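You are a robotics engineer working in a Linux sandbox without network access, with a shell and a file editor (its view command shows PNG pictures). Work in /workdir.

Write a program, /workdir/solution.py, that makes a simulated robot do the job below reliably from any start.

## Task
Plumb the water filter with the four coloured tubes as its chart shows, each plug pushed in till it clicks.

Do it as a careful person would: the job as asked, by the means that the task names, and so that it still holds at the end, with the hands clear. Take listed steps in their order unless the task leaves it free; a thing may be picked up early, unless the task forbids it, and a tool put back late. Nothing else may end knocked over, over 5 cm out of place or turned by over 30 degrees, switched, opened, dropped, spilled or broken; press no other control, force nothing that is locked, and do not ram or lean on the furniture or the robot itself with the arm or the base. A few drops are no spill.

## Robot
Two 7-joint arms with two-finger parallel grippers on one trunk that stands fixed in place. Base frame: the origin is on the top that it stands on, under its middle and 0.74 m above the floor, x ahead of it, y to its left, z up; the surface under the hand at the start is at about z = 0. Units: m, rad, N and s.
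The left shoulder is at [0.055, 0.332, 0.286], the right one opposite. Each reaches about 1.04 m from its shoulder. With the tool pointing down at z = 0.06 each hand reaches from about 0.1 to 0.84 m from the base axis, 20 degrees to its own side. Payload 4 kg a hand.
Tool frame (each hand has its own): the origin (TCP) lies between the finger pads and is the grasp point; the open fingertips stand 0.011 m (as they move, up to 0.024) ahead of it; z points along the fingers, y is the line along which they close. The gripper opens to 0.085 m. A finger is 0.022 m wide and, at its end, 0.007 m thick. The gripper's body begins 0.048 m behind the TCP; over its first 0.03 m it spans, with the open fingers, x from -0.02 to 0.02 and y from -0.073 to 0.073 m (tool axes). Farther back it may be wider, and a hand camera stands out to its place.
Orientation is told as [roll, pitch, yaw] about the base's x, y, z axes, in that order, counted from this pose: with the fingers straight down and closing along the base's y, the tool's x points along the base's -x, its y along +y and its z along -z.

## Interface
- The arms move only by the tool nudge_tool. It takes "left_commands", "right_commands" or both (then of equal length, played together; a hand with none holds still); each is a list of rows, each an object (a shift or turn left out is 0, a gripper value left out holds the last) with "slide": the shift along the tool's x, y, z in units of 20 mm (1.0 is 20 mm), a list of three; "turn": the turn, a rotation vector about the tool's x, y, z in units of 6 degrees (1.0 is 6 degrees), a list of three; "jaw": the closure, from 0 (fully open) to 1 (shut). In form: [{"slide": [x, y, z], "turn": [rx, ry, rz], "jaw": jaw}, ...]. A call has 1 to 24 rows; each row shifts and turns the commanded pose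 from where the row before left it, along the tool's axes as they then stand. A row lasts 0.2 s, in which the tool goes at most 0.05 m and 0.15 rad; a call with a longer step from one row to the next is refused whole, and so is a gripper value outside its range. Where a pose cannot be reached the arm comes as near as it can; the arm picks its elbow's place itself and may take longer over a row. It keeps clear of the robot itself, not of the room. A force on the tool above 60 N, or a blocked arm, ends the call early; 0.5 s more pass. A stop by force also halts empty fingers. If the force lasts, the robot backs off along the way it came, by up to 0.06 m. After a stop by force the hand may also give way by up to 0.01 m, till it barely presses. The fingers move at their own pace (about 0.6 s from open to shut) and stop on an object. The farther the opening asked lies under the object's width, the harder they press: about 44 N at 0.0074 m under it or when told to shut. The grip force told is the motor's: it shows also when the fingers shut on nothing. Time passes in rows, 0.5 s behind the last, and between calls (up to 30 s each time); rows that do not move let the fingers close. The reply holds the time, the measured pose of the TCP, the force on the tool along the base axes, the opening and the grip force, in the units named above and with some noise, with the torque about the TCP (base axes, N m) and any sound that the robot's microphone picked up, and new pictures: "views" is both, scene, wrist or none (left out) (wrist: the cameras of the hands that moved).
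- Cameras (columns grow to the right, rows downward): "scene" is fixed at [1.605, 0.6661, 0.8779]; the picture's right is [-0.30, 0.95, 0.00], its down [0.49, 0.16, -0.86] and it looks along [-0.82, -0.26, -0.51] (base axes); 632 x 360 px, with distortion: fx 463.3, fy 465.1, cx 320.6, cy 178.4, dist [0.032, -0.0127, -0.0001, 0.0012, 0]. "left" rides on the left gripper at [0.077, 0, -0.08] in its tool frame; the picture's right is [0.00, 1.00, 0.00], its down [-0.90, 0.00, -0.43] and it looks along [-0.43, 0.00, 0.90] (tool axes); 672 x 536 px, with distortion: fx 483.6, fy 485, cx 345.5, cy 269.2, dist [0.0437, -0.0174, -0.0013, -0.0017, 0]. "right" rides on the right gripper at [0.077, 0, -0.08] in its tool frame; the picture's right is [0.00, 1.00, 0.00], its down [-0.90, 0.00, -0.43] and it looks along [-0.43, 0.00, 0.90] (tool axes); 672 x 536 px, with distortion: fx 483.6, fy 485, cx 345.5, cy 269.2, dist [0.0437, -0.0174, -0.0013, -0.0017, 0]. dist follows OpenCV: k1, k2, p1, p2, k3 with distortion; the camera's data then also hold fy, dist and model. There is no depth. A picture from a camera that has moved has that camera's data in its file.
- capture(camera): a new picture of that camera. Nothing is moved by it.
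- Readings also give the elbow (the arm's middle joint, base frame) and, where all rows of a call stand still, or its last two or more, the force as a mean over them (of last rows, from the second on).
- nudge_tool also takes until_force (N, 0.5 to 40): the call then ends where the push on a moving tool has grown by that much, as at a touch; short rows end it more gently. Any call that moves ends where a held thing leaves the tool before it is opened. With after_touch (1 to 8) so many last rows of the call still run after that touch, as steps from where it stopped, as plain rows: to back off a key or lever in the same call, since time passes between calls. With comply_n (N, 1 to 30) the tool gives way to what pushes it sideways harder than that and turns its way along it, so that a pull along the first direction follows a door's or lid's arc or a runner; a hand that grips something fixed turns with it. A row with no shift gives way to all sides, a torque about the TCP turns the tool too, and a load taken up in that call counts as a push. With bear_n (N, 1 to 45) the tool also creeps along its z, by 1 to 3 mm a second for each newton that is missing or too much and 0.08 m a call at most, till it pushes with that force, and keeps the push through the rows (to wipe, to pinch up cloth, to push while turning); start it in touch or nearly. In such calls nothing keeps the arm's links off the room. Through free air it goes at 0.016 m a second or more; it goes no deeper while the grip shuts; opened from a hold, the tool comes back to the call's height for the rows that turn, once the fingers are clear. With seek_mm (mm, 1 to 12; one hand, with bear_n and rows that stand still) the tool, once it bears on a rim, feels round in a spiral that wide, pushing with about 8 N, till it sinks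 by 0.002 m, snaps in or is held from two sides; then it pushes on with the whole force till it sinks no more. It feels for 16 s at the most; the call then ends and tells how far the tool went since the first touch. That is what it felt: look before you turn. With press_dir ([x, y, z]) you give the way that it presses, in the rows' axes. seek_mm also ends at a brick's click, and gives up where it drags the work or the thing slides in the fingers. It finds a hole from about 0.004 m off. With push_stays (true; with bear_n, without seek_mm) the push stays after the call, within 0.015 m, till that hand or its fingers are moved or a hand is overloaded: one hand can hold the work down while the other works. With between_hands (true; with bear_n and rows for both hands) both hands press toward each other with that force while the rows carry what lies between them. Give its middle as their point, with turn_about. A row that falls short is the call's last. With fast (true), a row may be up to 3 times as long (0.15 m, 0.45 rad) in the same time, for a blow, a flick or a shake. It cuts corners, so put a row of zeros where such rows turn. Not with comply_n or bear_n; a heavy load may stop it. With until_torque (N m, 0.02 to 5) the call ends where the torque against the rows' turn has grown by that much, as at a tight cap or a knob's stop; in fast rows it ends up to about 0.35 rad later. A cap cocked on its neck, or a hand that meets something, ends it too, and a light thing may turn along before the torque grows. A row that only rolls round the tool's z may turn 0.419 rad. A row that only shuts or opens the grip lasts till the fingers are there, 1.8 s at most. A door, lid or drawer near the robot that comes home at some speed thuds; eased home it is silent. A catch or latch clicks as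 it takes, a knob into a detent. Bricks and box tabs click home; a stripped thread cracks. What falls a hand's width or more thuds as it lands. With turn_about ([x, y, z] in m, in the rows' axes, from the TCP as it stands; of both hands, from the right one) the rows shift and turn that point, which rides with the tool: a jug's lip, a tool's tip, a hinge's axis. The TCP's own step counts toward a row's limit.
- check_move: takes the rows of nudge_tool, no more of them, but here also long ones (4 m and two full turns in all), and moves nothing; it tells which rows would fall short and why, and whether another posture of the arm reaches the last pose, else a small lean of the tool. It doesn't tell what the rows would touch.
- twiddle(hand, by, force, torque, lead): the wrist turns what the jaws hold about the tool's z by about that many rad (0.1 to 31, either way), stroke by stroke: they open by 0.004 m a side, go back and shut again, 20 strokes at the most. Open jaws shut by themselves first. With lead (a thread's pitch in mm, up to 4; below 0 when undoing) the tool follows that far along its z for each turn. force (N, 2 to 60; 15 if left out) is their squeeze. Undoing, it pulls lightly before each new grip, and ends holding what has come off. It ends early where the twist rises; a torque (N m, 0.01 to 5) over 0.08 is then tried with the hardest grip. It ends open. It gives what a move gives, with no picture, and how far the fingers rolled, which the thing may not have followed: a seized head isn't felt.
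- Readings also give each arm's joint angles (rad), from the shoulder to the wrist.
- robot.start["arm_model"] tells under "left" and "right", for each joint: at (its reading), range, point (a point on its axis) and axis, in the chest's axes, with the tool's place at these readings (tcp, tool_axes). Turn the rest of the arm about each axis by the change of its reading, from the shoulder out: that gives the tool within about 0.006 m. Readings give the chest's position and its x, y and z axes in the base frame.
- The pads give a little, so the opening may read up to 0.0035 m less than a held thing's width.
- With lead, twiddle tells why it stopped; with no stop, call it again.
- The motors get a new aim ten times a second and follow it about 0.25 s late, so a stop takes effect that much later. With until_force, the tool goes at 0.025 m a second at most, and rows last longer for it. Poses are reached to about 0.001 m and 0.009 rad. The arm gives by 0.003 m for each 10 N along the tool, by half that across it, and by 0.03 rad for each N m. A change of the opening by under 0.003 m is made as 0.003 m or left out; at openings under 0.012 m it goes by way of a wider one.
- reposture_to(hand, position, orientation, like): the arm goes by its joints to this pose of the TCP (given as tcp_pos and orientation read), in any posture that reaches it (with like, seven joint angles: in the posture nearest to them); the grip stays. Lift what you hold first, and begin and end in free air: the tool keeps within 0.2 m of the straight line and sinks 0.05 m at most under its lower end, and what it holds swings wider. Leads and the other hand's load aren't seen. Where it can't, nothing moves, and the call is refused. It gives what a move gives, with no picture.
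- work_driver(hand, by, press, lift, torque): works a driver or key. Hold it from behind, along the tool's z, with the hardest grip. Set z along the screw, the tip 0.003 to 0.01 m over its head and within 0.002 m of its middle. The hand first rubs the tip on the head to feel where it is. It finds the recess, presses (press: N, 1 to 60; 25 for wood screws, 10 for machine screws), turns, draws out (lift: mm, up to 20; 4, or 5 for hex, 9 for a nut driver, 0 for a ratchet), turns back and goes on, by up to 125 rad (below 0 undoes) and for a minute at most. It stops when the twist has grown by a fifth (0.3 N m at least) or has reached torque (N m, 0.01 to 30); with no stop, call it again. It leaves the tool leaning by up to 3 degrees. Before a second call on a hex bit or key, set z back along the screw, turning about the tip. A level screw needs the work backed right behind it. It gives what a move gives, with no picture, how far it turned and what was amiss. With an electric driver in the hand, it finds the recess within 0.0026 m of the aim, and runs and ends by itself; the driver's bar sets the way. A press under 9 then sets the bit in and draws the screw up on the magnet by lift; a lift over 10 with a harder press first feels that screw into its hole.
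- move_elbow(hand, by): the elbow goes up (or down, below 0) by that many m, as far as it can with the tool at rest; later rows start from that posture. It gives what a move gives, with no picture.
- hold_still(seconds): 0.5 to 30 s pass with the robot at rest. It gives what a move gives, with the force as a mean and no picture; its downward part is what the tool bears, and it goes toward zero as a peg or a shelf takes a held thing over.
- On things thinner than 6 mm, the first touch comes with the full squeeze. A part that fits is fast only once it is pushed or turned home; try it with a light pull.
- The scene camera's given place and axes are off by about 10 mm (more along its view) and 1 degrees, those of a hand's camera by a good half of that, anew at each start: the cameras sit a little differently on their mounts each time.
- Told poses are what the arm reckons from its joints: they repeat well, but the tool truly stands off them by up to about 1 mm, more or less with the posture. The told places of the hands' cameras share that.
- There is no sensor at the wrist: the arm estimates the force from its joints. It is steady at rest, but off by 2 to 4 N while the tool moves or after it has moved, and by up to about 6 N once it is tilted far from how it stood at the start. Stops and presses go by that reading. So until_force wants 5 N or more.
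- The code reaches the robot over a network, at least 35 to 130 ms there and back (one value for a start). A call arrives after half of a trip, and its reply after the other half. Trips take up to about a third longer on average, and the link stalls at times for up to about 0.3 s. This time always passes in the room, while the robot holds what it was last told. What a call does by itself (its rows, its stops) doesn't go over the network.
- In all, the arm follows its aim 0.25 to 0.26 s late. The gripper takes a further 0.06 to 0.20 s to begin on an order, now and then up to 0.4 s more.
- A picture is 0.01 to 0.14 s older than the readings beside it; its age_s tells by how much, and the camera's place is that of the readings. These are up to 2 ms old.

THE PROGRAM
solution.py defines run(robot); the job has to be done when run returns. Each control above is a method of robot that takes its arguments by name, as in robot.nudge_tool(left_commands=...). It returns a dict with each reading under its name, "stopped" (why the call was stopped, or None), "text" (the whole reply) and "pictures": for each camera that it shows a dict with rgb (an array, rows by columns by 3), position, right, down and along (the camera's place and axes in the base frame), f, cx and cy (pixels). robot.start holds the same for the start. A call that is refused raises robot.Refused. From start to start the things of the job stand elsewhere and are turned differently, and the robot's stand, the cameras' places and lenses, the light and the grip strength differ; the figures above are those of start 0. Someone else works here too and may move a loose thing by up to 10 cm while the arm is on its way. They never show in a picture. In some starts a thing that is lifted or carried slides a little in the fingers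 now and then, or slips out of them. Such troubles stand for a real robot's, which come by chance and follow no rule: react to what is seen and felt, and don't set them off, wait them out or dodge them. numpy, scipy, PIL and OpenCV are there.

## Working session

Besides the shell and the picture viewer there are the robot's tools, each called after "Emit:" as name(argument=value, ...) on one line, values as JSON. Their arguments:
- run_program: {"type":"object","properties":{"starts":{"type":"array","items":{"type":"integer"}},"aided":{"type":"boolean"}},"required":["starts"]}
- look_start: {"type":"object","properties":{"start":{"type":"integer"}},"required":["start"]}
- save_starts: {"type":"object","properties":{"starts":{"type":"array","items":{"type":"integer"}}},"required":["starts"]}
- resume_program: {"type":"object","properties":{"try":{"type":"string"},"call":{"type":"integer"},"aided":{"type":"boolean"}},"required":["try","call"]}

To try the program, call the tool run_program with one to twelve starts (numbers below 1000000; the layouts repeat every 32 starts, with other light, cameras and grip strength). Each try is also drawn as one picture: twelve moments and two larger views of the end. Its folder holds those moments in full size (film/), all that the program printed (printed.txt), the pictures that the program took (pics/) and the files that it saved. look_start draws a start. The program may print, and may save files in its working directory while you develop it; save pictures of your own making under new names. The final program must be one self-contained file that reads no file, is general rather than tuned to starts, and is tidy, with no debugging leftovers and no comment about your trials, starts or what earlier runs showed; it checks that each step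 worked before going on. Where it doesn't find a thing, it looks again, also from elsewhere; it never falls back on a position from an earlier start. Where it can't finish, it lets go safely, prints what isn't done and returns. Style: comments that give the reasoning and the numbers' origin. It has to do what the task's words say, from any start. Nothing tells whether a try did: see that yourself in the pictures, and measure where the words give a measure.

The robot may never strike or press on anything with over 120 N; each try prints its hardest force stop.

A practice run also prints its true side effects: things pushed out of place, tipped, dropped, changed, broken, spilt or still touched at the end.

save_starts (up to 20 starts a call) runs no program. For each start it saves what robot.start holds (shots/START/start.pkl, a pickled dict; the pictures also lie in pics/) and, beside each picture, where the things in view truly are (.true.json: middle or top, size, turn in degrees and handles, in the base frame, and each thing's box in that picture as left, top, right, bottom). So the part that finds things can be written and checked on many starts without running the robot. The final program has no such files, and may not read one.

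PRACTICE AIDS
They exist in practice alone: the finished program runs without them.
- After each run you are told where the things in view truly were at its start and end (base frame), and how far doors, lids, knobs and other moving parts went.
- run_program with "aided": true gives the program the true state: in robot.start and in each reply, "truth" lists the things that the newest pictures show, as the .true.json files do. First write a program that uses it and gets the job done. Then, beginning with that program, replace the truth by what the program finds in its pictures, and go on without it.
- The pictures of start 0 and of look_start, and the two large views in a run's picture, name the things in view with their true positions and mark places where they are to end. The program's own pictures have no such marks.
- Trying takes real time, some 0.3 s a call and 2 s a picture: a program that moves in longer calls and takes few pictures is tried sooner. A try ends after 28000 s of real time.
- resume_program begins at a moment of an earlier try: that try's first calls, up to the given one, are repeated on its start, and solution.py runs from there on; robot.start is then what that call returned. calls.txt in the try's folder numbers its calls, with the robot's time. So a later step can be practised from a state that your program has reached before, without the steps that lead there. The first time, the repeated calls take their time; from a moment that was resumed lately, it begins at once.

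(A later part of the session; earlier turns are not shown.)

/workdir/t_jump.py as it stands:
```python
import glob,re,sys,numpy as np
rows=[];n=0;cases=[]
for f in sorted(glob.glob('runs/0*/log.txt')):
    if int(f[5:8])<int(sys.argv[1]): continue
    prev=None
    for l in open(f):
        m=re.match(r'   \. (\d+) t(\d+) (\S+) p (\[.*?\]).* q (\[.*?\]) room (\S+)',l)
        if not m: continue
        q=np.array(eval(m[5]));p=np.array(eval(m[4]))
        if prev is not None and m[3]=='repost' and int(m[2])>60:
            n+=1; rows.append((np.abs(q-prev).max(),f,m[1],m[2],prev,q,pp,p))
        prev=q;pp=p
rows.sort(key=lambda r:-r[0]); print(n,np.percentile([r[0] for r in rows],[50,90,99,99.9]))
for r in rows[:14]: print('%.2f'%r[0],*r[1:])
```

Emit:
run_program(starts=[253,186,126,117,104,108,125,158,224,285,282,277])

```text
start 253: the program ran to its end; ended at 722 s after 441 calls; force stops 0; side effects: none; picture: runs/051_start253/film.png
truly, at the start (base frame, m): red tube middle [0.401, -0.67, 0.004]; red tube plug middle [0.461, -0.567, 0.008], turned -50.0 degrees; red tube plug middle [0.513, -0.628, 0.008], turned -49.0 degrees; yellow tube middle [0.256, -0.463, 0.004]; yellow tube plug middle [0.299, -0.352, 0.008], turned -41.0 degrees; yellow tube plug middle [0.36, -0.404, 0.008], turned -40.0 degrees; green tube middle [0.519, -0.785, 0.004]; green tube plug middle [0.555, -0.67, 0.008], turned -37.0 degrees; green tube plug middle [0.619, -0.718, 0.008], turned -37.0 degrees; blue tube middle [0.306, -0.563, 0.004]; blue tube plug middle [0.375, -0.465, 0.008], turned -55.0 degrees; blue tube plug middle [0.421, -0.53, 0.008], turned -55.0 degrees
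truly, at the end (base frame, m): red tube middle [0.343, -0.479, 0.022]; red tube plug middle [0.35, -0.339, 0.04], turned -45.0 degrees; red tube plug middle [0.483, -0.473, 0.04], turned -45.0 degrees; yellow tube middle [0.384, -0.524, 0.023]; yellow tube plug middle [0.399, -0.388, 0.04], turned -44.0 degrees; yellow tube plug middle [0.52, -0.509, 0.04], turned -46.0 degrees; green tube middle [0.427, -0.565, 0.026]; green tube plug middle [0.435, -0.425, 0.04], turned -45.0 degrees; green tube plug middle [0.568, -0.558, 0.04], turned -45.0 degrees; blue tube middle [0.551, -0.698, 0.023]; blue tube plug middle [0.605, -0.594, 0.04], turned -45.0 degrees; blue tube plug middle [0.654, -0.643, 0.04], turned -45.0 degrees
All eight plugs are home.

start 186: the program ran to its end; ended at 682 s after 388 calls; force stops 0; side effects: none; picture: runs/051_start186/film.png
truly, at the start (base frame, m): red tube middle [0.432, -0.719, 0.004]; red tube plug middle [0.449, -0.6, 0.008], turned -28.0 degrees; red tube plug middle [0.52, -0.637, 0.008], turned -28.0 degrees; yellow tube middle [0.228, -0.522, 0.004]; yellow tube plug middle [0.258, -0.406, 0.008], turned -34.0 degrees; yellow tube plug middle [0.324, -0.452, 0.008], turned -34.0 degrees; green tube middle [0.602, -0.782, 0.004]; green tube plug middle [0.617, -0.663, 0.008], turned -27.0 degrees; green tube plug middle [0.689, -0.699, 0.008], turned -27.0 degrees; blue tube middle [0.34, -0.563, 0.004]; blue tube plug middle [0.389, -0.454, 0.008], turned -44.0 degrees; blue tube plug middle [0.447, -0.51, 0.008], turned -44.0 degrees
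truly, at the end (base frame, m): red tube middle [0.343, -0.479, 0.023]; red tube plug middle [0.35, -0.339, 0.04], turned -45.0 degrees; red tube plug middle [0.483, -0.473, 0.04], turned -45.0 degrees; yellow tube middle [0.384, -0.523, 0.024]; yellow tube plug middle [0.398, -0.388, 0.04], turned -45.0 degrees; yellow tube plug middle [0.52, -0.509, 0.04], turned -46.0 degrees; green tube middle [0.427, -0.565, 0.027]; green tube plug middle [0.435, -0.425, 0.04], turned -45.0 degrees; green tube plug middle [0.568, -0.558, 0.04], turned -45.0 degrees; blue tube middle [0.551, -0.698, 0.023]; blue tube plug middle [0.605, -0.594, 0.04], turned -46.0 degrees; blue tube plug middle [0.654, -0.643, 0.04], turned -45.0 degrees
All eight plugs are home.

start 126: the program ran to its end; ended at 857 s after 496 calls; force stops 0; side effects: none; picture: runs/051_start126/film.png
truly, at the start (base frame, m): red tube middle [0.724, 0.439, 0.004]; red tube plug middle [0.606, 0.423, 0.008], turned 78.0 degrees; red tube plug middle [0.623, 0.502, 0.008], turned 78.0 degrees; yellow tube middle [0.505, 0.133, 0.004]; yellow tube plug middle [0.428, 0.225, 0.008], turned 20.0 degrees; yellow tube plug middle [0.503, 0.252, 0.008], turned 20.0 degrees; green tube middle [0.825, 0.572, 0.004]; green tube plug middle [0.707, 0.554, 0.008], turned 80.0 degrees; green tube plug middle [0.721, 0.632, 0.008], turned 80.0 degrees; blue tube middle [0.588, 0.331, 0.004]; blue tube plug middle [0.469, 0.346, 0.008], turned 63.0 degrees; blue tube plug middle [0.505, 0.417, 0.008], turned 63.0 degrees
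truly, at the end (base frame, m): red tube middle [0.515, 0.308, 0.022]; red tube plug middle [0.374, 0.314, 0.04], turned 45.0 degrees; red tube plug middle [0.508, 0.448, 0.04], turned 44.0 degrees; yellow tube middle [0.559, 0.349, 0.026]; yellow tube plug middle [0.423, 0.363, 0.04], turned 45.0 degrees; yellow tube plug middle [0.545, 0.485, 0.04], turned 44.0 degrees; green tube middle [0.6, 0.392, 0.024]; green tube plug middle [0.46, 0.4, 0.04], turned 45.0 degrees; green tube plug middle [0.593, 0.533, 0.04], turned 45.0 degrees; blue tube middle [0.733, 0.516, 0.026]; blue tube plug middle [0.63, 0.57, 0.04], turned 45.0 degrees; blue tube plug middle [0.678, 0.618, 0.04], turned 45.0 degrees
All eight plugs are home.

start 117: the program ran to its end; ended at 735 s after 424 calls; force stops 0; side effects: none; picture: runs/051_start117/film.png
truly, at the start (base frame, m): red tube middle [0.418, -0.683, 0.004]; red tube plug middle [0.456, -0.57, 0.008], turned -38.0 degrees; red tube plug middle [0.519, -0.62, 0.008], turned -38.0 degrees; yellow tube middle [0.24, -0.578, 0.006]; yellow tube plug middle [0.3, -0.477, 0.008], turned -50.0 degrees; yellow tube plug middle [0.345, -0.526, 0.008], turned -43.0 degrees; green tube middle [0.524, -0.813, 0.004]; green tube plug middle [0.517, -0.693, 0.008], turned -16.0 degrees; green tube plug middle [0.594, -0.716, 0.008], turned -16.0 degrees; blue tube middle [0.322, -0.56, 0.006]; blue tube plug middle [0.361, -0.438, 0.008], turned -50.0 degrees; blue tube plug middle [0.41, -0.501, 0.008], turned -51.0 degrees
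truly, at the end (base frame, m): red tube middle [0.342, -0.48, 0.026]; red tube plug middle [0.35, -0.339, 0.04], turned -45.0 degrees; red tube plug middle [0.483, -0.473, 0.04], turned -45.0 degrees; yellow tube middle [0.385, -0.524, 0.022]; yellow tube plug middle [0.399, -0.388, 0.04], turned -44.0 degrees; yellow tube plug middle [0.52, -0.509, 0.04], turned -45.0 degrees; green tube middle [0.427, -0.565, 0.028]; green tube plug middle [0.435, -0.425, 0.04], turned -45.0 degrees; green tube plug middle [0.568, -0.558, 0.04], turned -45.0 degrees; blue tube middle [0.576, -0.715, 0.029]; blue tube plug middle [0.605, -0.594, 0.04], turned -45.0 degrees; blue tube plug middle [0.654, -0.643, 0.04], turned -45.0 degrees
All eight plugs are home.

start 104: the program ran to its end; ended at 696 s after 400 calls; force stops 0; side effects: none; picture: runs/051_start104/film.png
truly, at the start (base frame, m): red tube middle [0.401, -0.7, 0.004]; red tube plug middle [0.438, -0.586, 0.008], turned -37.0 degrees; red tube plug middle [0.501, -0.634, 0.008], turned -37.0 degrees; yellow tube middle [0.173, -0.486, 0.004]; yellow tube plug middle [0.271, -0.419, 0.008], turned -75.0 degrees; yellow tube plug middle [0.292, -0.496, 0.008], turned -75.0 degrees; green tube middle [0.583, -0.789, 0.004]; green tube plug middle [0.566, -0.67, 0.008], turned -11.0 degrees; green tube plug middle [0.644, -0.686, 0.008], turned -11.0 degrees; blue tube middle [0.344, -0.544, 0.004]; blue tube plug middle [0.37, -0.427, 0.008], turned -32.0 degrees; blue tube plug middle [0.438, -0.47, 0.008], turned -32.0 degrees
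truly, at the end (base frame, m): red tube middle [0.343, -0.479, 0.022]; red tube plug middle [0.35, -0.339, 0.04], turned -45.0 degrees; red tube plug middle [0.483, -0.473, 0.04], turned -45.0 degrees; yellow tube middle [0.384, -0.524, 0.024]; yellow tube plug middle [0.398, -0.388, 0.04], turned -45.0 degrees; yellow tube plug middle [0.52, -0.509, 0.04], turned -46.0 degrees; green tube middle [0.427, -0.565, 0.026]; green tube plug middle [0.435, -0.425, 0.04], turned -45.0 degrees; green tube plug middle [0.568, -0.558, 0.04], turned -45.0 degrees; blue tube middle [0.55, -0.697, 0.023]; blue tube plug middle [0.604, -0.595, 0.04], turned -46.0 degrees; blue tube plug middle [0.654, -0.643, 0.04], turned -45.0 degrees
All eight plugs are home.

start 108: the program ran to its end; ended at 662 s after 388 calls; force stops 0; side effects: none; picture: runs/051_start108/film.png
truly, at the start (base frame, m): red tube middle [0.431, -0.695, 0.004]; red tube plug middle [0.448, -0.577, 0.008], turned -27.0 degrees; red tube plug middle [0.519, -0.614, 0.008], turned -27.0 degrees; yellow tube middle [0.193, -0.512, 0.004]; yellow tube plug middle [0.254, -0.409, 0.008], turned -50.0 degrees; yellow tube plug middle [0.305, -0.47, 0.008], turned -50.0 degrees; green tube middle [0.5, -0.779, 0.004]; green tube plug middle [0.561, -0.676, 0.008], turned -50.0 degrees; green tube plug middle [0.612, -0.737, 0.008], turned -50.0 degrees; blue tube middle [0.338, -0.548, 0.004]; blue tube plug middle [0.368, -0.433, 0.008], turned -35.0 degrees; blue tube plug middle [0.434, -0.478, 0.008], turned -35.0 degrees
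truly, at the end (base frame, m): red tube middle [0.343, -0.48, 0.022]; red tube plug middle [0.349, -0.34, 0.04], turned -45.0 degrees; red tube plug middle [0.483, -0.473, 0.04], turned -45.0 degrees; yellow tube middle [0.384, -0.524, 0.024]; yellow tube plug middle [0.398, -0.388, 0.04], turned -45.0 degrees; yellow tube plug middle [0.52, -0.509, 0.04], turned -45.0 degrees; green tube middle [0.427, -0.566, 0.026]; green tube plug middle [0.435, -0.425, 0.04], turned -45.0 degrees; green tube plug middle [0.568, -0.558, 0.04], turned -45.0 degrees; blue tube middle [0.551, -0.699, 0.023]; blue tube plug middle [0.604, -0.595, 0.04], turned -45.0 degrees; blue tube plug middle [0.654, -0.643, 0.04], turned -45.0 degrees
All eight plugs are home.

start 125: the program ran to its end; ended at 836 s after 477 calls; force stops 0; side effects: none; picture: runs/051_start125/film.png
truly, at the start (base frame, m): red tube middle [0.401, -0.67, 0.004]; red tube plug middle [0.461, -0.567, 0.008], turned -50.0 degrees; red tube plug middle [0.513, -0.628, 0.008], turned -49.0 degrees; yellow tube middle [0.256, -0.463, 0.004]; yellow tube plug middle [0.299, -0.352, 0.008], turned -41.0 degrees; yellow tube plug middle [0.36, -0.404, 0.008], turned -40.0 degrees; green tube middle [0.519, -0.785, 0.004]; green tube plug middle [0.555, -0.67, 0.008], turned -37.0 degrees; green tube plug middle [0.619, -0.718, 0.008], turned -37.0 degrees; blue tube middle [0.306, -0.563, 0.004]; blue tube plug middle [0.375, -0.465, 0.008], turned -55.0 degrees; blue tube plug middle [0.421, -0.53, 0.008], turned -55.0 degrees
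truly, at the end (base frame, m): red tube middle [0.342, -0.48, 0.025]; red tube plug middle [0.35, -0.339, 0.04], turned -45.0 degrees; red tube plug middle [0.483, -0.473, 0.04], turned -45.0 degrees; yellow tube middle [0.384, -0.523, 0.022]; yellow tube plug middle [0.398, -0.388, 0.04], turned -45.0 degrees; yellow tube plug middle [0.52, -0.509, 0.04], turned -45.0 degrees; green tube middle [0.427, -0.565, 0.028]; green tube plug middle [0.435, -0.425, 0.04], turned -45.0 degrees; green tube plug middle [0.568, -0.558, 0.04], turned -45.0 degrees; blue tube middle [0.552, -0.698, 0.023]; blue tube plug middle [0.605, -0.594, 0.04], turned -45.0 degrees; blue tube plug middle [0.654, -0.643, 0.04], turned -45.0 degrees
All eight plugs are home.

start 158: the program ran to its end; ended at 1307 s after 767 calls; force stops 0; side effects: none; picture: runs/051_start158/film.png
truly, at the start (base frame, m): red tube middle [0.724, 0.439, 0.004]; red tube plug middle [0.606, 0.423, 0.008], turned 78.0 degrees; red tube plug middle [0.623, 0.502, 0.008], turned 78.0 degrees; yellow tube middle [0.505, 0.133, 0.004]; yellow tube plug middle [0.428, 0.225, 0.008], turned 20.0 degrees; yellow tube plug middle [0.503, 0.252, 0.008], turned 20.0 degrees; green tube middle [0.825, 0.572, 0.004]; green tube plug middle [0.707, 0.554, 0.008], turned 80.0 degrees; green tube plug middle [0.721, 0.632, 0.008], turned 80.0 degrees; blue tube middle [0.588, 0.331, 0.004]; blue tube plug middle [0.469, 0.346, 0.008], turned 63.0 degrees; blue tube plug middle [0.505, 0.417, 0.008], turned 63.0 degrees
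truly, at the end (base frame, m): red tube middle [0.514, 0.307, 0.022]; red tube plug middle [0.375, 0.314, 0.04], turned 46.0 degrees; red tube plug middle [0.508, 0.448, 0.04], turned 44.0 degrees; yellow tube middle [0.572, 0.375, 0.026]; yellow tube plug middle [0.424, 0.363, 0.04], turned 46.0 degrees; yellow tube plug middle [0.545, 0.484, 0.04], turned 45.0 degrees; green tube middle [0.594, 0.388, 0.025]; green tube plug middle [0.46, 0.4, 0.04], turned 45.0 degrees; green tube plug middle [0.593, 0.533, 0.04], turned 44.0 degrees; blue tube middle [0.733, 0.515, 0.023]; blue tube plug middle [0.63, 0.569, 0.04], turned 44.0 degrees; blue tube plug middle [0.678, 0.618, 0.04], turned 44.0 degrees
All eight plugs are home.

start 224: the program ran to its end; ended at 588 s after 344 calls; force stops 0; side effects: none; picture: runs/051_start224/film.png
truly, at the start (base frame, m): red tube middle [0.749, 0.393, 0.004]; red tube plug middle [0.63, 0.399, 0.008], turned 68.0 degrees; red tube plug middle [0.66, 0.473, 0.008], turned 68.0 degrees; yellow tube middle [0.542, 0.228, 0.004]; yellow tube plug middle [0.423, 0.246, 0.008], turned 61.0 degrees; yellow tube plug middle [0.462, 0.317, 0.008], turned 61.0 degrees; green tube middle [0.835, 0.465, 0.004]; green tube plug middle [0.721, 0.501, 0.008], turned 53.0 degrees; green tube plug middle [0.77, 0.565, 0.008], turned 53.0 degrees; blue tube middle [0.654, 0.282, 0.004]; blue tube plug middle [0.538, 0.31, 0.008], turned 57.0 degrees; blue tube plug middle [0.582, 0.377, 0.008], turned 57.0 degrees
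truly, at the end (base frame, m): red tube middle [0.514, 0.307, 0.023]; red tube plug middle [0.374, 0.314, 0.04], turned 45.0 degrees; red tube plug middle [0.508, 0.448, 0.04], turned 45.0 degrees; yellow tube middle [0.559, 0.349, 0.024]; yellow tube plug middle [0.423, 0.363, 0.04], turned 45.0 degrees; yellow tube plug middle [0.545, 0.485, 0.04], turned 44.0 degrees; green tube middle [0.6, 0.391, 0.027]; green tube plug middle [0.46, 0.4, 0.04], turned 45.0 degrees; green tube plug middle [0.593, 0.533, 0.04], turned 45.0 degrees; blue tube middle [0.733, 0.516, 0.023]; blue tube plug middle [0.629, 0.569, 0.04], turned 44.0 degrees; blue tube plug middle [0.678, 0.618, 0.04], turned 45.0 degrees
All eight plugs are home.

start 285: the program ran to its end; ended at 1033 s after 611 calls; force stops 0; side effects: none; picture: runs/051_start285/film.png
truly, at the start (base frame, m): red tube middle [0.401, -0.67, 0.004]; red tube plug middle [0.461, -0.567, 0.008], turned -50.0 degrees; red tube plug middle [0.513, -0.628, 0.008], turned -49.0 degrees; yellow tube middle [0.256, -0.463, 0.004]; yellow tube plug middle [0.299, -0.352, 0.008], turned -41.0 degrees; yellow tube plug middle [0.36, -0.404, 0.008], turned -40.0 degrees; green tube middle [0.519, -0.785, 0.004]; green tube plug middle [0.555, -0.67, 0.008], turned -37.0 degrees; green tube plug middle [0.619, -0.718, 0.008], turned -37.0 degrees; blue tube middle [0.306, -0.563, 0.004]; blue tube plug middle [0.375, -0.465, 0.008], turned -55.0 degrees; blue tube plug middle [0.421, -0.53, 0.008], turned -55.0 degrees
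truly, at the end (base frame, m): red tube middle [0.342, -0.48, 0.026]; red tube plug middle [0.35, -0.339, 0.04], turned -45.0 degrees; red tube plug middle [0.483, -0.473, 0.04], turned -45.0 degrees; yellow tube middle [0.384, -0.523, 0.022]; yellow tube plug middle [0.398, -0.388, 0.04], turned -45.0 degrees; yellow tube plug middle [0.52, -0.509, 0.04], turned -45.0 degrees; green tube middle [0.427, -0.565, 0.027]; green tube plug middle [0.435, -0.425, 0.04], turned -45.0 degrees; green tube plug middle [0.568, -0.558, 0.04], turned -45.0 degrees; blue tube middle [0.552, -0.698, 0.023]; blue tube plug middle [0.605, -0.594, 0.04], turned -45.0 degrees; blue tube plug middle [0.654, -0.643, 0.04], turned -44.0 degrees
All eight plugs are home.

start 282: the program ran to its end; ended at 790 s after 468 calls; force stops 0; side effects: none; picture: runs/051_start282/film.png
truly, at the start (base frame, m): red tube middle [0.432, -0.719, 0.004]; red tube plug middle [0.449, -0.6, 0.008], turned -28.0 degrees; red tube plug middle [0.52, -0.637, 0.008], turned -28.0 degrees; yellow tube middle [0.228, -0.522, 0.004]; yellow tube plug middle [0.258, -0.406, 0.008], turned -34.0 degrees; yellow tube plug middle [0.324, -0.452, 0.008], turned -34.0 degrees; green tube middle [0.602, -0.782, 0.004]; green tube plug middle [0.617, -0.663, 0.008], turned -27.0 degrees; green tube plug middle [0.689, -0.699, 0.008], turned -27.0 degrees; blue tube middle [0.34, -0.563, 0.004]; blue tube plug middle [0.389, -0.454, 0.008], turned -44.0 degrees; blue tube plug middle [0.447, -0.51, 0.008], turned -44.0 degrees
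truly, at the end (base frame, m): red tube middle [0.342, -0.48, 0.022]; red tube plug middle [0.349, -0.34, 0.04], turned -45.0 degrees; yellow tube middle [0.384, -0.523, 0.024]; yellow tube plug middle [0.398, -0.388, 0.04], turned -45.0 degrees; green tube middle [0.427, -0.565, 0.026]; green tube plug middle [0.568, -0.558, 0.04], turned -45.0 degrees; blue tube middle [0.552, -0.699, 0.023]; blue tube plug middle [0.604, -0.595, 0.04], turned -45.0 degrees; blue tube plug middle [0.653, -0.643, 0.04], turned -45.0 degrees; chrome dome cover middle [0.74, -0.825, 0.016], turned -45.0 degrees; new cartridge middle [0.69, -0.904, 0.039], turned -45.0 degrees; worn cartridge middle [0.817, -0.791, 0.039], turned -45.0 degrees; brass ring nut middle [0.698, -1.002, 0.008], turned -45.0 degrees
All eight plugs are home.

start 277: the program ran to its end; ended at 985 s after 578 calls; force stops 0; side effects: none; picture: runs/051_start277/film.png
truly, at the start (base frame, m): red tube middle [0.418, -0.683, 0.004]; red tube plug middle [0.456, -0.57, 0.008], turned -38.0 degrees; red tube plug middle [0.519, -0.62, 0.008], turned -38.0 degrees; yellow tube middle [0.24, -0.578, 0.006]; yellow tube plug middle [0.3, -0.477, 0.008], turned -50.0 degrees; yellow tube plug middle [0.345, -0.526, 0.008], turned -43.0 degrees; green tube middle [0.524, -0.813, 0.004]; green tube plug middle [0.517, -0.693, 0.008], turned -16.0 degrees; green tube plug middle [0.594, -0.716, 0.008], turned -16.0 degrees; blue tube middle [0.322, -0.56, 0.006]; blue tube plug middle [0.361, -0.438, 0.008], turned -50.0 degrees; blue tube plug middle [0.41, -0.501, 0.008], turned -51.0 degrees
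truly, at the end (base frame, m): red tube middle [0.342, -0.481, 0.031]; red tube plug middle [0.35, -0.339, 0.04], turned -45.0 degrees; red tube plug middle [0.483, -0.473, 0.04], turned -45.0 degrees; yellow tube middle [0.383, -0.522, 0.022]; yellow tube plug middle [0.399, -0.388, 0.04], turned -44.0 degrees; yellow tube plug middle [0.52, -0.509, 0.04], turned -46.0 degrees; green tube middle [0.423, -0.561, 0.024]; green tube plug middle [0.434, -0.426, 0.04], turned -44.0 degrees; green tube plug middle [0.568, -0.557, 0.04], turned -46.0 degrees; blue tube middle [0.577, -0.715, 0.028]; blue tube plug middle [0.605, -0.594, 0.04], turned -45.0 degrees; blue tube plug middle [0.654, -0.643, 0.04], turned -45.0 degrees
All eight plugs are home.
```

```bash
cd /workdir; python t_jump.py 51 | cut -c1-200 | head -6; for d in runs/051_*; do echo "== $d  snaps $(grep -E '^   \.' $d/log.txt | grep -c snap) thud $(grep -ci thud $d/log.txt) minroom $(grep -oE 'room -?[0-9.]+' $d/log.txt | tail -n +45 | sort -k2 -g | head -1)"; grep -E '^JUMP|^TROUBLE' $d/log.txt | cut -c1-190; done
```

```text
1108 [0.24    0.36    0.4986  0.89893]
0.92 runs/051_start277/log.txt 113 193 [ 1.26 -0.65  1.74  2.15  0.92  0.43 -1.94] [ 0.34  0.21  0.9   2.3   0.7   0.07 -2.  ] [136.2  37.7 206.7] [119.9  22.5 220.5]
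0.90 runs/051_start285/log.txt 165 310 [ 1.13 -0.68  1.64  2.19  0.98  0.43 -1.9 ] [ 0.23  0.17  0.8   2.26  0.63  0.16 -1.89] [152.7  32.1 219.7] [133.8  30.2 231.9]
0.89 runs/051_start186/log.txt 155 283 [ 1.22 -0.57  1.75  2.24  0.82  0.34 -1.88] [ 0.33  0.22  0.88  2.3   0.61  0.08 -1.92] [130.6   4.3 201.9] [119.7  17.  212.8]
0.89 runs/051_start253/log.txt 156 269 [ 1.22 -0.57  1.74  2.25  0.88  0.35 -1.97] [ 0.33  0.22  0.88  2.31  0.69  0.08 -2.01] [128.7   6.7 201.8] [117.9  17.9 212.4]
0.89 runs/051_start282/log.txt 167 292 [ 1.22 -0.57  1.75  2.24  0.81  0.34 -1.87] [ 0.33  0.22  0.88  2.3   0.61  0.09 -1.92] [129.4   7.1 202. ] [119.2  19.  212. ]
== runs/051_start104  snaps 8 thud 0 minroom room 0.005
JUMP [-0.43, -0.15, 0.14, 2.05, -0.12, 1.26, -1.98] [-0.11, -0.03, 0.06, 2.11, 0.19, 1.19, -2.26] [-0.28, -0.02, -0.09, 2.1, 0.18, 1.19, -2.25]
JUMP [0.17, -0.07, 0.37, 2.2, 0.18, 1.02, -2.22] [-0.11, -0.03, 0.06, 2.11, 0.19, 1.19, -2.26] [0.18, -0.04, 0.35, 2.12, 0.2, 1.18, -2.27]
JUMP [0.18, -0.04, 0.35, 2.12, 0.2, 1.18, -2.28] [-0.03, 0.04, 0.27, 2.05, 0.21, 1.17, -2.16] [0.11, 0.04, 0.41, 2.05, 0.2, 1.18, -2.15]
JUMP [-1.3, 0.15, -0.5, 1.96, 0.09, 0.87, -1.6] [-1.53, 0.19, -0.78, 1.96, 0.18, 0.88, -1.69] [-1.42, 0.18, -0.66, 1.96, 0.14, 0.87, -1.65]
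JUMP [-1.32, 0.16, -0.52, 1.96, 0.1, 0.87, -1.6] [-1.55, 0.2, -0.8, 1.95, 0.19, 0.88, -1.69] [-1.44, 0.18, -0.67, 1.96, 0.14, 0.88, -1.65]
== runs/051_start108  snaps 8 thud 0 minroom room 0.008
JUMP [-0.42, -0.15, 0.15, 2.05, -0.12, 1.26, -1.97] [-0.11, -0.03, 0.07, 2.11, 0.19, 1.19, -2.26] [-0.27, -0.02, -0.09, 2.1, 0.18, 1.18, -2.25]
JUMP [1.37, 0.36, 1.96, 2.14, -0.14, 1.18, -1.68] [1.78, 0.12, 2.14, 2.13, 0.09, 1.16, -2.02] [1.66, 0.17, 2.05, 2.13, 0.05, 1.16, -1.97]
JUMP [1.66, 0.17, 2.05, 2.13, 0.05, 1.16, -1.97] [2.11, 0.07, 2.42, 2.13, 0.14, 1.17, -2.1] [1.91, 0.1, 2.24, 2.13, 0.12, 1.16, -2.07]
JUMP [1.91, 0.1, 2.24, 2.13, 0.12, 1.16, -2.07] [2.33, 0.05, 2.63, 2.12, 0.17, 1.17, -2.13] [2.16, 0.07, 2.46, 2.13, 0.15, 1.16, -2.12]
JUMP [1.14, -0.66, 1.66, 2.18, 0.9, 0.42, -1.85] [0.21, 0.18, 0.77, 2.25, 0.64, 0.16, -1.92] [0.27, 0.19, 0.84, 2.25, 0.56, 0.14, -1.86]
JUMP [-1.34, 0.16, -0.55, 1.96, 0.1, 0.87, -1.61] [-1.68, 0.24, -0.98, 1.95, 0.26, 0.89, -1.77] [-1.61, 0.22, -0.88, 1.96, 0.22, 0.88, -1.72]
JUMP [-1.18, 0.45, -0.52, 2.42, -0.02, -0.03, -2.54] [-1.17, 0.45, -0.51, 2.42, 0.2, -0.03, -2.75] [-1.18, 0.45, -0.52, 2.42, -0.01, -0.02, -2.54]
JUMP [-1.26, 0.15, -0.45, 1.96, 0.08, 0.87, -1.58] [-1.49, 0.19, -0.74, 1.96, 0.16, 0.88, -1.67] [-1.4, 0.17, -0.62, 1.96, 0.12, 0.87, -1.63]
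JUMP [-1.4, 0.17, -0.62, 1.96, 0.12, 0.87, -1.63] [-1.74, 0.27, -1.06, 1.95, 0.32, 0.9, -1.82] [-1.67, 0.24, -0.96, 1.95, 0.26, 0.89, -1.76]
JUMP [-1.28, 0.15, -0.49, 1.96, 0.09, 0.87, -1.59] [-1.52, 0.19, -0.77, 1.95, 0.18, 0.88, -1.68] [-1.43, 0.18, -0.66, 1.96, 0.14, 0.88, -1.65]
JUMP [-1.43, 0.18, -0.66, 1.96, 0.14, 0.88, -1.65] [-1.75, 0.28, -1.1, 1.95, 0.33, 0.91, -1.84] [-1.68, 0.24, -0.99, 1.95, 0.28, 0.9, -1.78]
== runs/051_start117  snaps 8 thud 0 minroom room 0.006
JUMP [-0.41, -0.16, 0.16, 2.05, -0.11, 1.26, -1.98] [-0.12, -0.03, 0.06, 2.11, 0.19, 1.19, -2.26] [-0.26, -0.02, -0.08, 2.1, 0.18, 1.18, -2.25]
JUMP [1.33, 0.39, 1.96, 2.13, -0.17, 1.2, -1.64] [1.65, 0.16, 2.04, 2.13, 0.06, 1.17, -1.98] [1.54, 0.22, 1.98, 2.13, 0.0, 1.17, -1.9]
JUMP [1.54, 0.22, 1.98, 2.13, 0.0, 1.17, -1.9] [1.91, 0.09, 2.24, 2.13, 0.12, 1.17, -2.07] [1.75, 0.13, 2.12, 2.13, 0.09, 1.16, -2.02]
JUMP [1.22, -0.58, 1.73, 2.25, 0.91, 0.35, -1.99] [0.33, 0.21, 0.88, 2.32, 0.71, 0.08, -2.03] [0.36, 0.22, 0.91, 2.32, 0.68, 0.08, -2.0]
== runs/051_start125  snaps 8 thud 0 minroom room 0.006
JUMP [-0.42, -0.16, 0.15, 2.06, -0.11, 1.26, -1.98] [-0.12, -0.03, 0.06, 2.11, 0.19, 1.19, -2.26] [-0.27, -0.03, -0.09, 2.11, 0.18, 1.19, -2.25]
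JUMP [1.44, 0.29, 1.96, 2.14, -0.08, 1.17, -1.78] [1.98, 0.09, 2.3, 2.13, 0.13, 1.17, -2.08] [1.84, 0.12, 2.19, 2.14, 0.1, 1.16, -2.04]
JUMP [1.84, 0.12, 2.19, 2.14, 0.1, 1.16, -2.04] [2.32, 0.06, 2.62, 2.13, 0.17, 1.17, -2.13] [2.07, 0.08, 2.39, 2.14, 0.14, 1.16, -2.1]
JUMP [1.37, 0.36, 1.96, 2.14, -0.14, 1.18, -1.67] [1.65, 0.16, 2.05, 2.14, 0.05, 1.16, -1.96] [1.54, 0.22, 2.0, 2.14, -0.01, 1.16, -1.87]
JUMP [1.21, -0.59, 1.73, 2.24, 0.88, 0.36, -1.96] [0.33, 0.22, 0.88, 2.31, 0.69, 0.08, -2.01] [0.36, 0.22, 0.92, 2.31, 0.65, 0.07, -1.97]
JUMP [-0.83, 0.12, 0.03, 1.98, -0.02, 0.87, -1.48] [-1.14, 0.13, -0.31, 1.97, 0.04, 0.87, -1.55] [-1.03, 0.13, -0.19, 1.97, 0.02, 0.87, -1.52]
JUMP [-1.03, 0.13, -0.19, 1.97, 0.02, 0.87, -1.52] [-1.41, 0.16, -0.62, 1.96, 0.12, 0.87, -1.63] [-1.32, 0.15, -0.52, 1.96, 0.1, 0.87, -1.6]
== runs/051_start126  snaps 8 thud 0 minroom room 0.004
JUMP [-0.38, -0.03, -0.04, 1.4, -0.0, 1.77, -2.8] [-0.63, -0.03, -0.28, 1.39, -0.01, 1.77, -2.79] [-0.38, -0.03, -0.04, 1.4, -0.0, 1.77, -2.8]
JUMP [-0.38, -0.03, -0.04, 1.4, -0.0, 1.77, -2.8] [-0.63, -0.03, -0.28, 1.39, -0.01, 1.77, -2.79] [-0.38, -0.03, -0.04, 1.4, -0.0, 1.77, -2.8]
JUMP [-0.38, -0.03, -0.04, 1.4, -0.0, 1.77, -2.8] [-0.63, -0.03, -0.28, 1.39, -0.01, 1.77, -2.79] [-0.38, -0.03, -0.04, 1.4, -0.0, 1.77, -2.8]
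JUMP [-0.38, -0.03, -0.04, 1.4, -0.0, 1.77, -2.8] [-0.63, -0.03, -0.28, 1.39, -0.01, 1.77, -2.79] [-0.38, -0.03, -0.04, 1.4, -0.0, 1.77, -2.8]
JUMP [-0.38, -0.03, -0.04, 1.4, -0.0, 1.77, -2.8] [-0.63, -0.03, -0.28, 1.39, -0.01, 1.77, -2.79] [-0.38, -0.03, -0.04, 1.4, -0.0, 1.77, -2.8]
JUMP [-0.38, -0.03, -0.04, 1.4, -0.0, 1.77, -2.8] [-0.63, -0.01, -0.29, 1.32, 0.01, 1.84, -2.8] [-0.38, -0.02, -0.04, 1.32, 0.0, 1.84, -2.8]
JUMP [-0.38, -0.02, -0.04, 1.32, 0.0, 1.84, -2.8] [-0.13, 0.01, 0.19, 1.24, 0.02, 1.93, -2.82] [-0.36, 0.02, -0.05, 1.23, 0.03, 1.93, -2.82]
JUMP [-0.36, 0.02, -0.05, 1.23, 0.03, 1.93, -2.82] [-0.11, 0.04, 0.16, 1.15, 0.08, 2.0, -2.84] [-0.32, 0.04, -0.07, 1.15, 0.09, 2.0, -2.86]
JUMP [-0.32, 0.04, -0.07, 1.15, 0.09, 2.0, -2.86] [-0.08, 0.01, 0.12, 1.12, 0.15, 2.0, -2.88] [-0.29, 0.02, -0.1, 1.12, 0.15, 2.01, -2.88]
JUMP [-0.04, 0.05, 0.13, 1.08, 0.06, 2.0, -2.94] [0.06, 0.09, 0.22, 1.03, -0.02, 2.0, -2.99] [-0.02, 0.09, 0.12, 1.03, -0.01, 2.0, -3.0]
JUMP [0.28, 1.31, 1.42, 0.96, -1.14, 1.82, 0.56] [0.29, 1.35, 1.52, 0.96, -1.22, 1.87, 0.58] [0.28, 1.31, 1.42, 0.96, -1.14, 1.82, 0.56]
JUMP [0.17, 1.33, 1.4, 0.66, -1.28, 1.68, 0.3] [0.17, 1.35, 1.5, 0.66, -1.38, 1.71, 0.31] [0.17, 1.32, 1.4, 0.67, -1.28, 1.67, 0.3]
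JUMP [0.22, 1.31, 1.34, 0.82, -0.96, 1.81, 1.23] [0.23, 1.39, 1.55, 0.83, -1.14, 1.9, 1.27] [0.22, 1.34, 1.42, 0.82, -1.04, 1.85, 1.25]
JUMP [0.22, 1.34, 1.42, 0.82, -1.04, 1.85, 1.25] [0.23, 1.46, 1.75, 0.83, -1.33, 2.0, 1.31] [0.23, 1.42, 1.63, 0.82, -1.22, 1.94, 1.29]
JUMP [0.24, 1.39, 1.52, 0.68, -1.12, 1.86, 1.06] [0.24, 1.45, 1.73, 0.68, -1.31, 1.94, 1.09] [0.24, 1.42, 1.62, 0.68, -1.21, 1.9, 1.08]
TROUBLE Trouble('the fingers landed on something')
TROUBLE Trouble('the fingers missed')
== runs/051_start158  snaps 8 thud 0 minroom room 0.003
TROUBLE Trouble('the fingers landed on something')
TROUBLE Trouble('the fingers missed')
TROUBLE Trouble('the fingers missed')
JUMP [0.33, 1.41, 1.46, 0.89, -1.23, 1.0, 0.51] [0.33, 1.45, 1.56, 0.88, -1.33, 1.07, 0.8] [0.32, 1.41, 1.46, 0.88, -1.23, 1.01, 0.79]
JUMP [0.29, 1.42, 1.49, 0.82, -1.26, 1.08, 1.64] [0.28, 1.45, 1.59, 0.8, -1.36, 1.14, 1.93] [0.27, 1.42, 1.49, 0.79, -1.25, 1.1, 1.92]
JUMP [0.27, 1.42, 1.49, 0.79, -1.25, 1.1, 1.92] [0.27, 1.45, 1.6, 0.78, -1.36, 1.15, 2.21] [0.26, 1.42, 1.49, 0.77, -1.25, 1.11, 2.19]
JUMP [0.26, 1.42, 1.49, 0.77, -1.25, 1.11, 2.19] [0.26, 1.45, 1.61, 0.76, -1.37, 1.17, 2.5] [0.25, 1.42, 1.5, 0.76, -1.26, 1.12, 2.49]
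JUMP [0.25, 1.42, 1.5, 0.76, -1.26, 1.12, 2.49] [0.24, 1.45, 1.62, 0.74, -1.38, 1.18, 2.78] [0.24, 1.42, 1.5, 0.74, -1.26, 1.13, 2.76]
TROUBLE Trouble('the fingers landed on something')
JUMP [0.15, 1.49, 1.35, 0.58, -1.11, 1.01, 2.8] [0.15, 1.52, 1.45, 0.58, -1.21, 1.04, 2.81] [0.14, 1.49, 1.35, 0.57, -1.11, 1.02, 2.8]
JUMP [0.51, 0.96, 0.72, 1.43, -0.25, 0.54, 2.49] [0.59, 1.03, 0.91, 1.43, -0.55, 0.59, 2.71] [0.56, 1.0, 0.84, 1.42, -0.45, 0.58, 2.64]
== runs/051_start186  snaps 8 thud 0 minroom room 0.010
JUMP [-0.43, -0.15, 0.14, 2.04, -0.12, 1.26, -1.98] [-0.12, -0.02, 0.06, 2.1, 0.19, 1.19, -2.26] [-0.27, -0.02, -0.09, 2.1, 0.18, 1.18, -2.25]
JUMP [1.41, 0.29, 1.93, 2.13, -0.08, 1.18, -1.78] [1.77, 0.1, 2.11, 2.12, 0.11, 1.16, -2.06] [1.63, 0.15, 2.01, 2.13, 0.06, 1.16, -2.0]
JUMP [1.22, -0.57, 1.75, 2.24, 0.82, 0.34, -1.88] [0.33, 0.22, 0.89, 2.3, 0.64, 0.08, -1.95] [0.33, 0.22, 0.88, 2.3, 0.61, 0.08, -1.92]
JUMP [-1.34, 0.16, -0.54, 1.96, 0.1, 0.87, -1.61] [-1.68, 0.25, -0.98, 1.95, 0.27, 0.9, -1.77] [-1.61, 0.22, -0.88, 1.95, 0.22, 0.89, -1.73]
JUMP [-1.11, 0.44, -0.45, 2.4, -0.15, -0.01, -2.48] [-1.11, 0.44, -0.45, 2.4, 0.06, -0.01, -2.69] [-1.12, 0.44, -0.45, 2.4, -0.15, -0.0, -2.48]
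JUMP [-1.12, 0.14, -0.29, 1.96, 0.04, 0.87, -1.54] [-1.35, 0.16, -0.56, 1.96, 0.1, 0.87, -1.61] [-1.25, 0.15, -0.45, 1.96, 0.08, 0.87, -1.59]
JUMP [-1.25, 0.15, -0.45, 1.96, 0.08, 0.87, -1.59] [-1.61, 0.22, -0.88, 1.95, 0.22, 0.88, -1.73] [-1.52, 0.19, -0.76, 1.95, 0.17, 0.88, -1.68]
JUMP [-1.22, 0.29, -0.9, 1.85, 0.44, 1.23, -2.21] [-1.37, 0.4, -1.17, 1.85, 0.56, 1.3, -2.35] [-1.31, 0.35, -1.07, 1.86, 0.51, 1.27, -2.29]
JUMP [-1.33, 0.16, -0.54, 1.95, 0.11, 0.88, -1.61] [-1.55, 0.2, -0.81, 1.95, 0.2, 0.89, -1.7] [-1.46, 0.19, -0.7, 1.95, 0.16, 0.88, -1.67]
== runs/051_start224  snaps 8 thud 0 minroom room -0.004
JUMP [1.15, 0.01, 0.7, 1.19, -0.01, 1.96, 2.69] [1.07, 0.08, 0.56, 1.15, -0.01, 1.91, 2.39] [1.17, 0.08, 0.68, 1.15, -0.01, 1.91, 2.4]
JUMP [0.12, 1.32, 1.22, 0.6, -1.13, 1.94, 0.03] [0.13, 1.35, 1.33, 0.6, -1.23, 1.97, 0.04] [0.12, 1.32, 1.22, 0.61, -1.13, 1.93, 0.04]
JUMP [0.24, 1.31, 1.22, 0.64, -0.9, 1.81, 0.8] [0.25, 1.33, 1.32, 0.65, -1.0, 1.84, 0.82] [0.24, 1.31, 1.22, 0.64, -0.91, 1.81, 0.8]
JUMP [0.29, 1.38, 1.22, 0.8, -0.92, 1.69, 0.86] [0.3, 1.41, 1.32, 0.8, -1.02, 1.73, 0.88] [0.29, 1.38, 1.22, 0.8, -0.92, 1.69, 0.86]
JUMP [0.22, 1.36, 1.35, 0.56, -1.03, 1.9, 0.77] [0.23, 1.43, 1.66, 0.56, -1.32, 1.99, 0.81] [0.23, 1.41, 1.56, 0.56, -1.22, 1.96, 0.8]
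JUMP [0.14, 1.43, 1.37, 0.8, -1.61, 1.38, 1.1] [0.15, 1.46, 1.47, 0.8, -1.7, 1.43, 1.1] [0.14, 1.43, 1.37, 0.8, -1.61, 1.39, 1.11]
JUMP [0.13, 1.35, 1.4, 0.76, -1.57, 1.46, 1.06] [0.14, 1.45, 1.7, 0.76, -1.86, 1.59, 1.04] [0.14, 1.42, 1.6, 0.76, -1.76, 1.54, 1.05]
JUMP [0.19, 1.34, 1.35, 0.71, -1.02, 1.86, 0.78] [0.2, 1.43, 1.67, 0.71, -1.3, 1.98, 0.83] [0.2, 1.4, 1.56, 0.71, -1.2, 1.94, 0.82]
== runs/051_start253  snaps 8 thud 0 minroom room 0.005
JUMP [-0.44, -0.15, 0.14, 2.05, -0.12, 1.27, -1.96] [-0.12, -0.03, 0.06, 2.11, 0.19, 1.19, -2.25] [-0.28, -0.03, -0.1, 2.11, 0.18, 1.19, -2.25]
JUMP [1.37, 0.37, 1.96, 2.14, -0.14, 1.18, -1.67] [1.64, 0.17, 2.05, 2.14, 0.04, 1.16, -1.96] [1.52, 0.23, 1.99, 2.14, -0.02, 1.16, -1.87]
JUMP [1.22, -0.57, 1.74, 2.25, 0.88, 0.35, -1.97] [0.34, 0.22, 0.89, 2.31, 0.67, 0.08, -2.0] [0.33, 0.22, 0.88, 2.31, 0.69, 0.08, -2.01]
JUMP [-1.26, 0.15, -0.44, 1.97, 0.06, 0.87, -1.56] [-1.48, 0.18, -0.69, 1.96, 0.13, 0.87, -1.63] [-1.39, 0.16, -0.59, 1.96, 0.11, 0.87, -1.6]
JUMP [-1.39, 0.16, -0.59, 1.96, 0.11, 0.87, -1.6] [-1.71, 0.24, -1.0, 1.96, 0.26, 0.89, -1.76] [-1.63, 0.21, -0.89, 1.96, 0.21, 0.88, -1.71]
JUMP [-1.37, 0.17, -0.58, 1.96, 0.12, 0.88, -1.61] [-1.58, 0.21, -0.84, 1.95, 0.21, 0.89, -1.71] [-1.48, 0.18, -0.72, 1.96, 0.16, 0.88, -1.66]
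JUMP [-1.48, 0.18, -0.72, 1.96, 0.16, 0.88, -1.66] [-1.79, 0.3, -1.14, 1.95, 0.37, 0.92, -1.87] [-1.72, 0.26, -1.04, 1.95, 0.3, 0.91, -1.8]
== runs/051_start277  snaps 8 thud 0 minroom room 0.001
JUMP [-0.42, -0.16, 0.16, 2.05, -0.11, 1.26, -1.98] [-0.12, -0.03, 0.07, 2.11, 0.19, 1.18, -2.25] [-0.27, -0.03, -0.08, 2.11, 0.18, 1.18, -2.24]
JUMP [1.4, 0.33, 1.96, 2.14, -0.11, 1.18, -1.72] [1.73, 0.14, 2.11, 2.14, 0.08, 1.16, -2.0] [1.6, 0.19, 2.03, 2.14, 0.03, 1.16, -1.92]
JUMP [1.26, -0.65, 1.74, 2.15, 0.92, 0.43, -1.94] [0.35, 0.21, 0.91, 2.3, 0.67, 0.08, -1.98] [0.34, 0.21, 0.9, 2.3, 0.7, 0.07, -2.0]
TROUBLE Trouble("stopped in row 2 (right hand): the force on the tool changed by as much as was asked; the commanded pose now lies on the row's line, as far along as th
TROUBLE Trouble("stopped in row 2 (right hand): the force on the tool changed by as much as was asked; the commanded pose now lies on the row's line, as far along as th
TROUBLE Trouble("stopped in row 8 (right hand): the force on the tool changed by as much as was asked; the commanded pose now lies on the row's line, as far along as th
JUMP [-0.59, -0.02, -0.4, 2.1, 0.18, 1.18, -2.24] [-0.55, 0.05, -0.23, 2.03, 0.2, 1.17, -2.13] [-0.64, 0.05, -0.33, 2.03, 0.21, 1.18, -2.14]
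JUMP [0.37, -0.05, 0.54, 2.12, 0.21, 1.19, -2.28] [0.1, 0.04, 0.4, 2.05, 0.22, 1.17, -2.16] [0.3, 0.03, 0.61, 2.06, 0.21, 1.17, -2.15]
JUMP [1.4, 0.33, 1.96, 2.14, -0.11, 1.18, -1.72] [1.73, 0.14, 2.11, 2.14, 0.08, 1.16, -2.0] [1.6, 0.19, 2.02, 2.14, 0.03, 1.16, -1.93]
JUMP [0.22, -0.08, 0.4, 2.2, 0.18, 1.04, -2.24] [-0.12, -0.03, 0.07, 2.11, 0.19, 1.18, -2.25] [-0.01, -0.04, 0.17, 2.12, 0.2, 1.18, -2.26]
JUMP [-0.9, 0.12, -0.04, 1.98, -0.01, 0.87, -1.49] [-1.16, 0.14, -0.33, 1.97, 0.05, 0.87, -1.55] [-1.06, 0.13, -0.22, 1.97, 0.03, 0.87, -1.53]
== runs/051_start282  snaps 8 thud 0 minroom room 0.007
JUMP [-0.38, -0.13, 0.12, 2.05, -0.06, 1.25, -2.03] [-0.11, -0.03, 0.06, 2.11, 0.19, 1.19, -2.26] [-0.24, -0.02, -0.07, 2.11, 0.19, 1.19, -2.26]
JUMP [1.39, 0.35, 1.96, 2.13, -0.13, 1.19, -1.7] [1.76, 0.13, 2.12, 2.14, 0.08, 1.16, -2.02] [1.61, 0.18, 2.02, 2.13, 0.03, 1.16, -1.95]
JUMP [1.61, 0.18, 2.02, 2.13, 0.03, 1.16, -1.95] [2.0, 0.08, 2.32, 2.13, 0.13, 1.17, -2.09] [1.85, 0.11, 2.19, 2.13, 0.11, 1.16, -2.05]
JUMP [1.14, -0.67, 1.65, 2.19, 0.96, 0.41, -1.91] [0.21, 0.17, 0.77, 2.25, 0.67, 0.17, -1.96] [0.26, 0.18, 0.83, 2.26, 0.65, 0.15, -1.94]
JUMP [1.43, 0.3, 1.96, 2.14, -0.09, 1.17, -1.76] [1.79, 0.13, 2.14, 2.13, 0.09, 1.16, -2.03] [1.65, 0.17, 2.04, 2.13, 0.04, 1.16, -1.96]
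JUMP [1.22, -0.57, 1.75, 2.24, 0.81, 0.34, -1.87] [0.34, 0.22, 0.89, 2.3, 0.63, 0.08, -1.94] [0.33, 0.22, 0.88, 2.3, 0.61, 0.09, -1.92]
JUMP [-1.44, 0.17, -0.67, 1.96, 0.13, 0.87, -1.64] [-1.77, 0.27, -1.1, 1.95, 0.32, 0.91, -1.83] [-1.7, 0.24, -0.99, 1.96, 0.26, 0.89, -1.77]
JUMP [1.48, 0.26, 1.97, 2.14, -0.05, 1.17, -1.82] [1.88, 0.1, 2.22, 2.13, 0.11, 1.16, -2.06] [1.74, 0.14, 2.11, 2.13, 0.07, 1.16, -2.01]
== runs/051_start285  snaps 8 thud 0 minroom room 0.006
JUMP [-0.37, -0.13, 0.13, 2.06, -0.06, 1.25, -2.03] [-0.12, -0.03, 0.06, 2.11, 0.19, 1.19, -2.25] [-0.25, -0.03, -0.06, 2.11, 0.18, 1.18, -2.24]
TROUBLE Trouble('the stem did not find its socket')
JUMP [1.54, 0.38, 2.19, 2.25, -0.11, 1.15, -1.62] [1.95, 0.21, 2.41, 2.24, 0.06, 1.13, -1.91] [1.8, 0.26, 2.31, 2.24, 0.01, 1.13, -1.83]
JUMP [1.07, -0.58, 1.65, 2.27, 0.96, 0.39, -1.69] [0.2, 0.21, 0.8, 2.26, 0.7, 0.15, -1.82] [0.23, 0.22, 0.83, 2.26, 0.61, 0.15, -1.74]
JUMP [1.37, 0.36, 1.97, 2.14, -0.14, 1.18, -1.67] [1.74, 0.14, 2.12, 2.14, 0.08, 1.16, -2.0] [1.62, 0.19, 2.04, 2.14, 0.03, 1.16, -1.93]
JUMP [1.62, 0.19, 2.04, 2.14, 0.03, 1.16, -1.93] [1.99, 0.09, 2.32, 2.13, 0.13, 1.17, -2.08] [1.85, 0.12, 2.21, 2.14, 0.1, 1.16, -2.04]
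JUMP [1.13, -0.68, 1.64, 2.19, 0.98, 0.43, -1.9] [0.21, 0.17, 0.77, 2.25, 0.67, 0.17, -1.94] [0.23, 0.17, 0.8, 2.26, 0.63, 0.16, -1.89]
TROUBLE Trouble('stopped in row 2 (right hand): the held thing left the tool; the commanded pose is now the measured one')
JUMP [-0.54, 0.07, 0.46, 2.08, -0.1, 0.83, -1.3] [-0.28, 0.08, 0.74, 2.09, -0.13, 0.84, -1.26] [-0.39, 0.08, 0.61, 2.08, -0.11, 0.83, -1.28]
JUMP [1.36, 0.37, 1.97, 2.14, -0.15, 1.18, -1.66] [1.64, 0.17, 2.05, 2.14, 0.04, 1.16, -1.95] [1.53, 0.24, 2.0, 2.14, -0.02, 1.16, -1.86]
JUMP [1.14, -0.61, 1.67, 2.25, 0.92, 0.36, -1.93] [0.24, 0.2, 0.8, 2.27, 0.67, 0.14, -1.98] [0.28, 0.2, 0.85, 2.27, 0.61, 0.12, -1.92]
JUMP [1.37, 0.36, 1.96, 2.14, -0.14, 1.18, -1.67] [1.66, 0.17, 2.07, 2.14, 0.05, 1.16, -1.95] [1.54, 0.22, 2.0, 2.14, -0.0, 1.16, -1.88]
```

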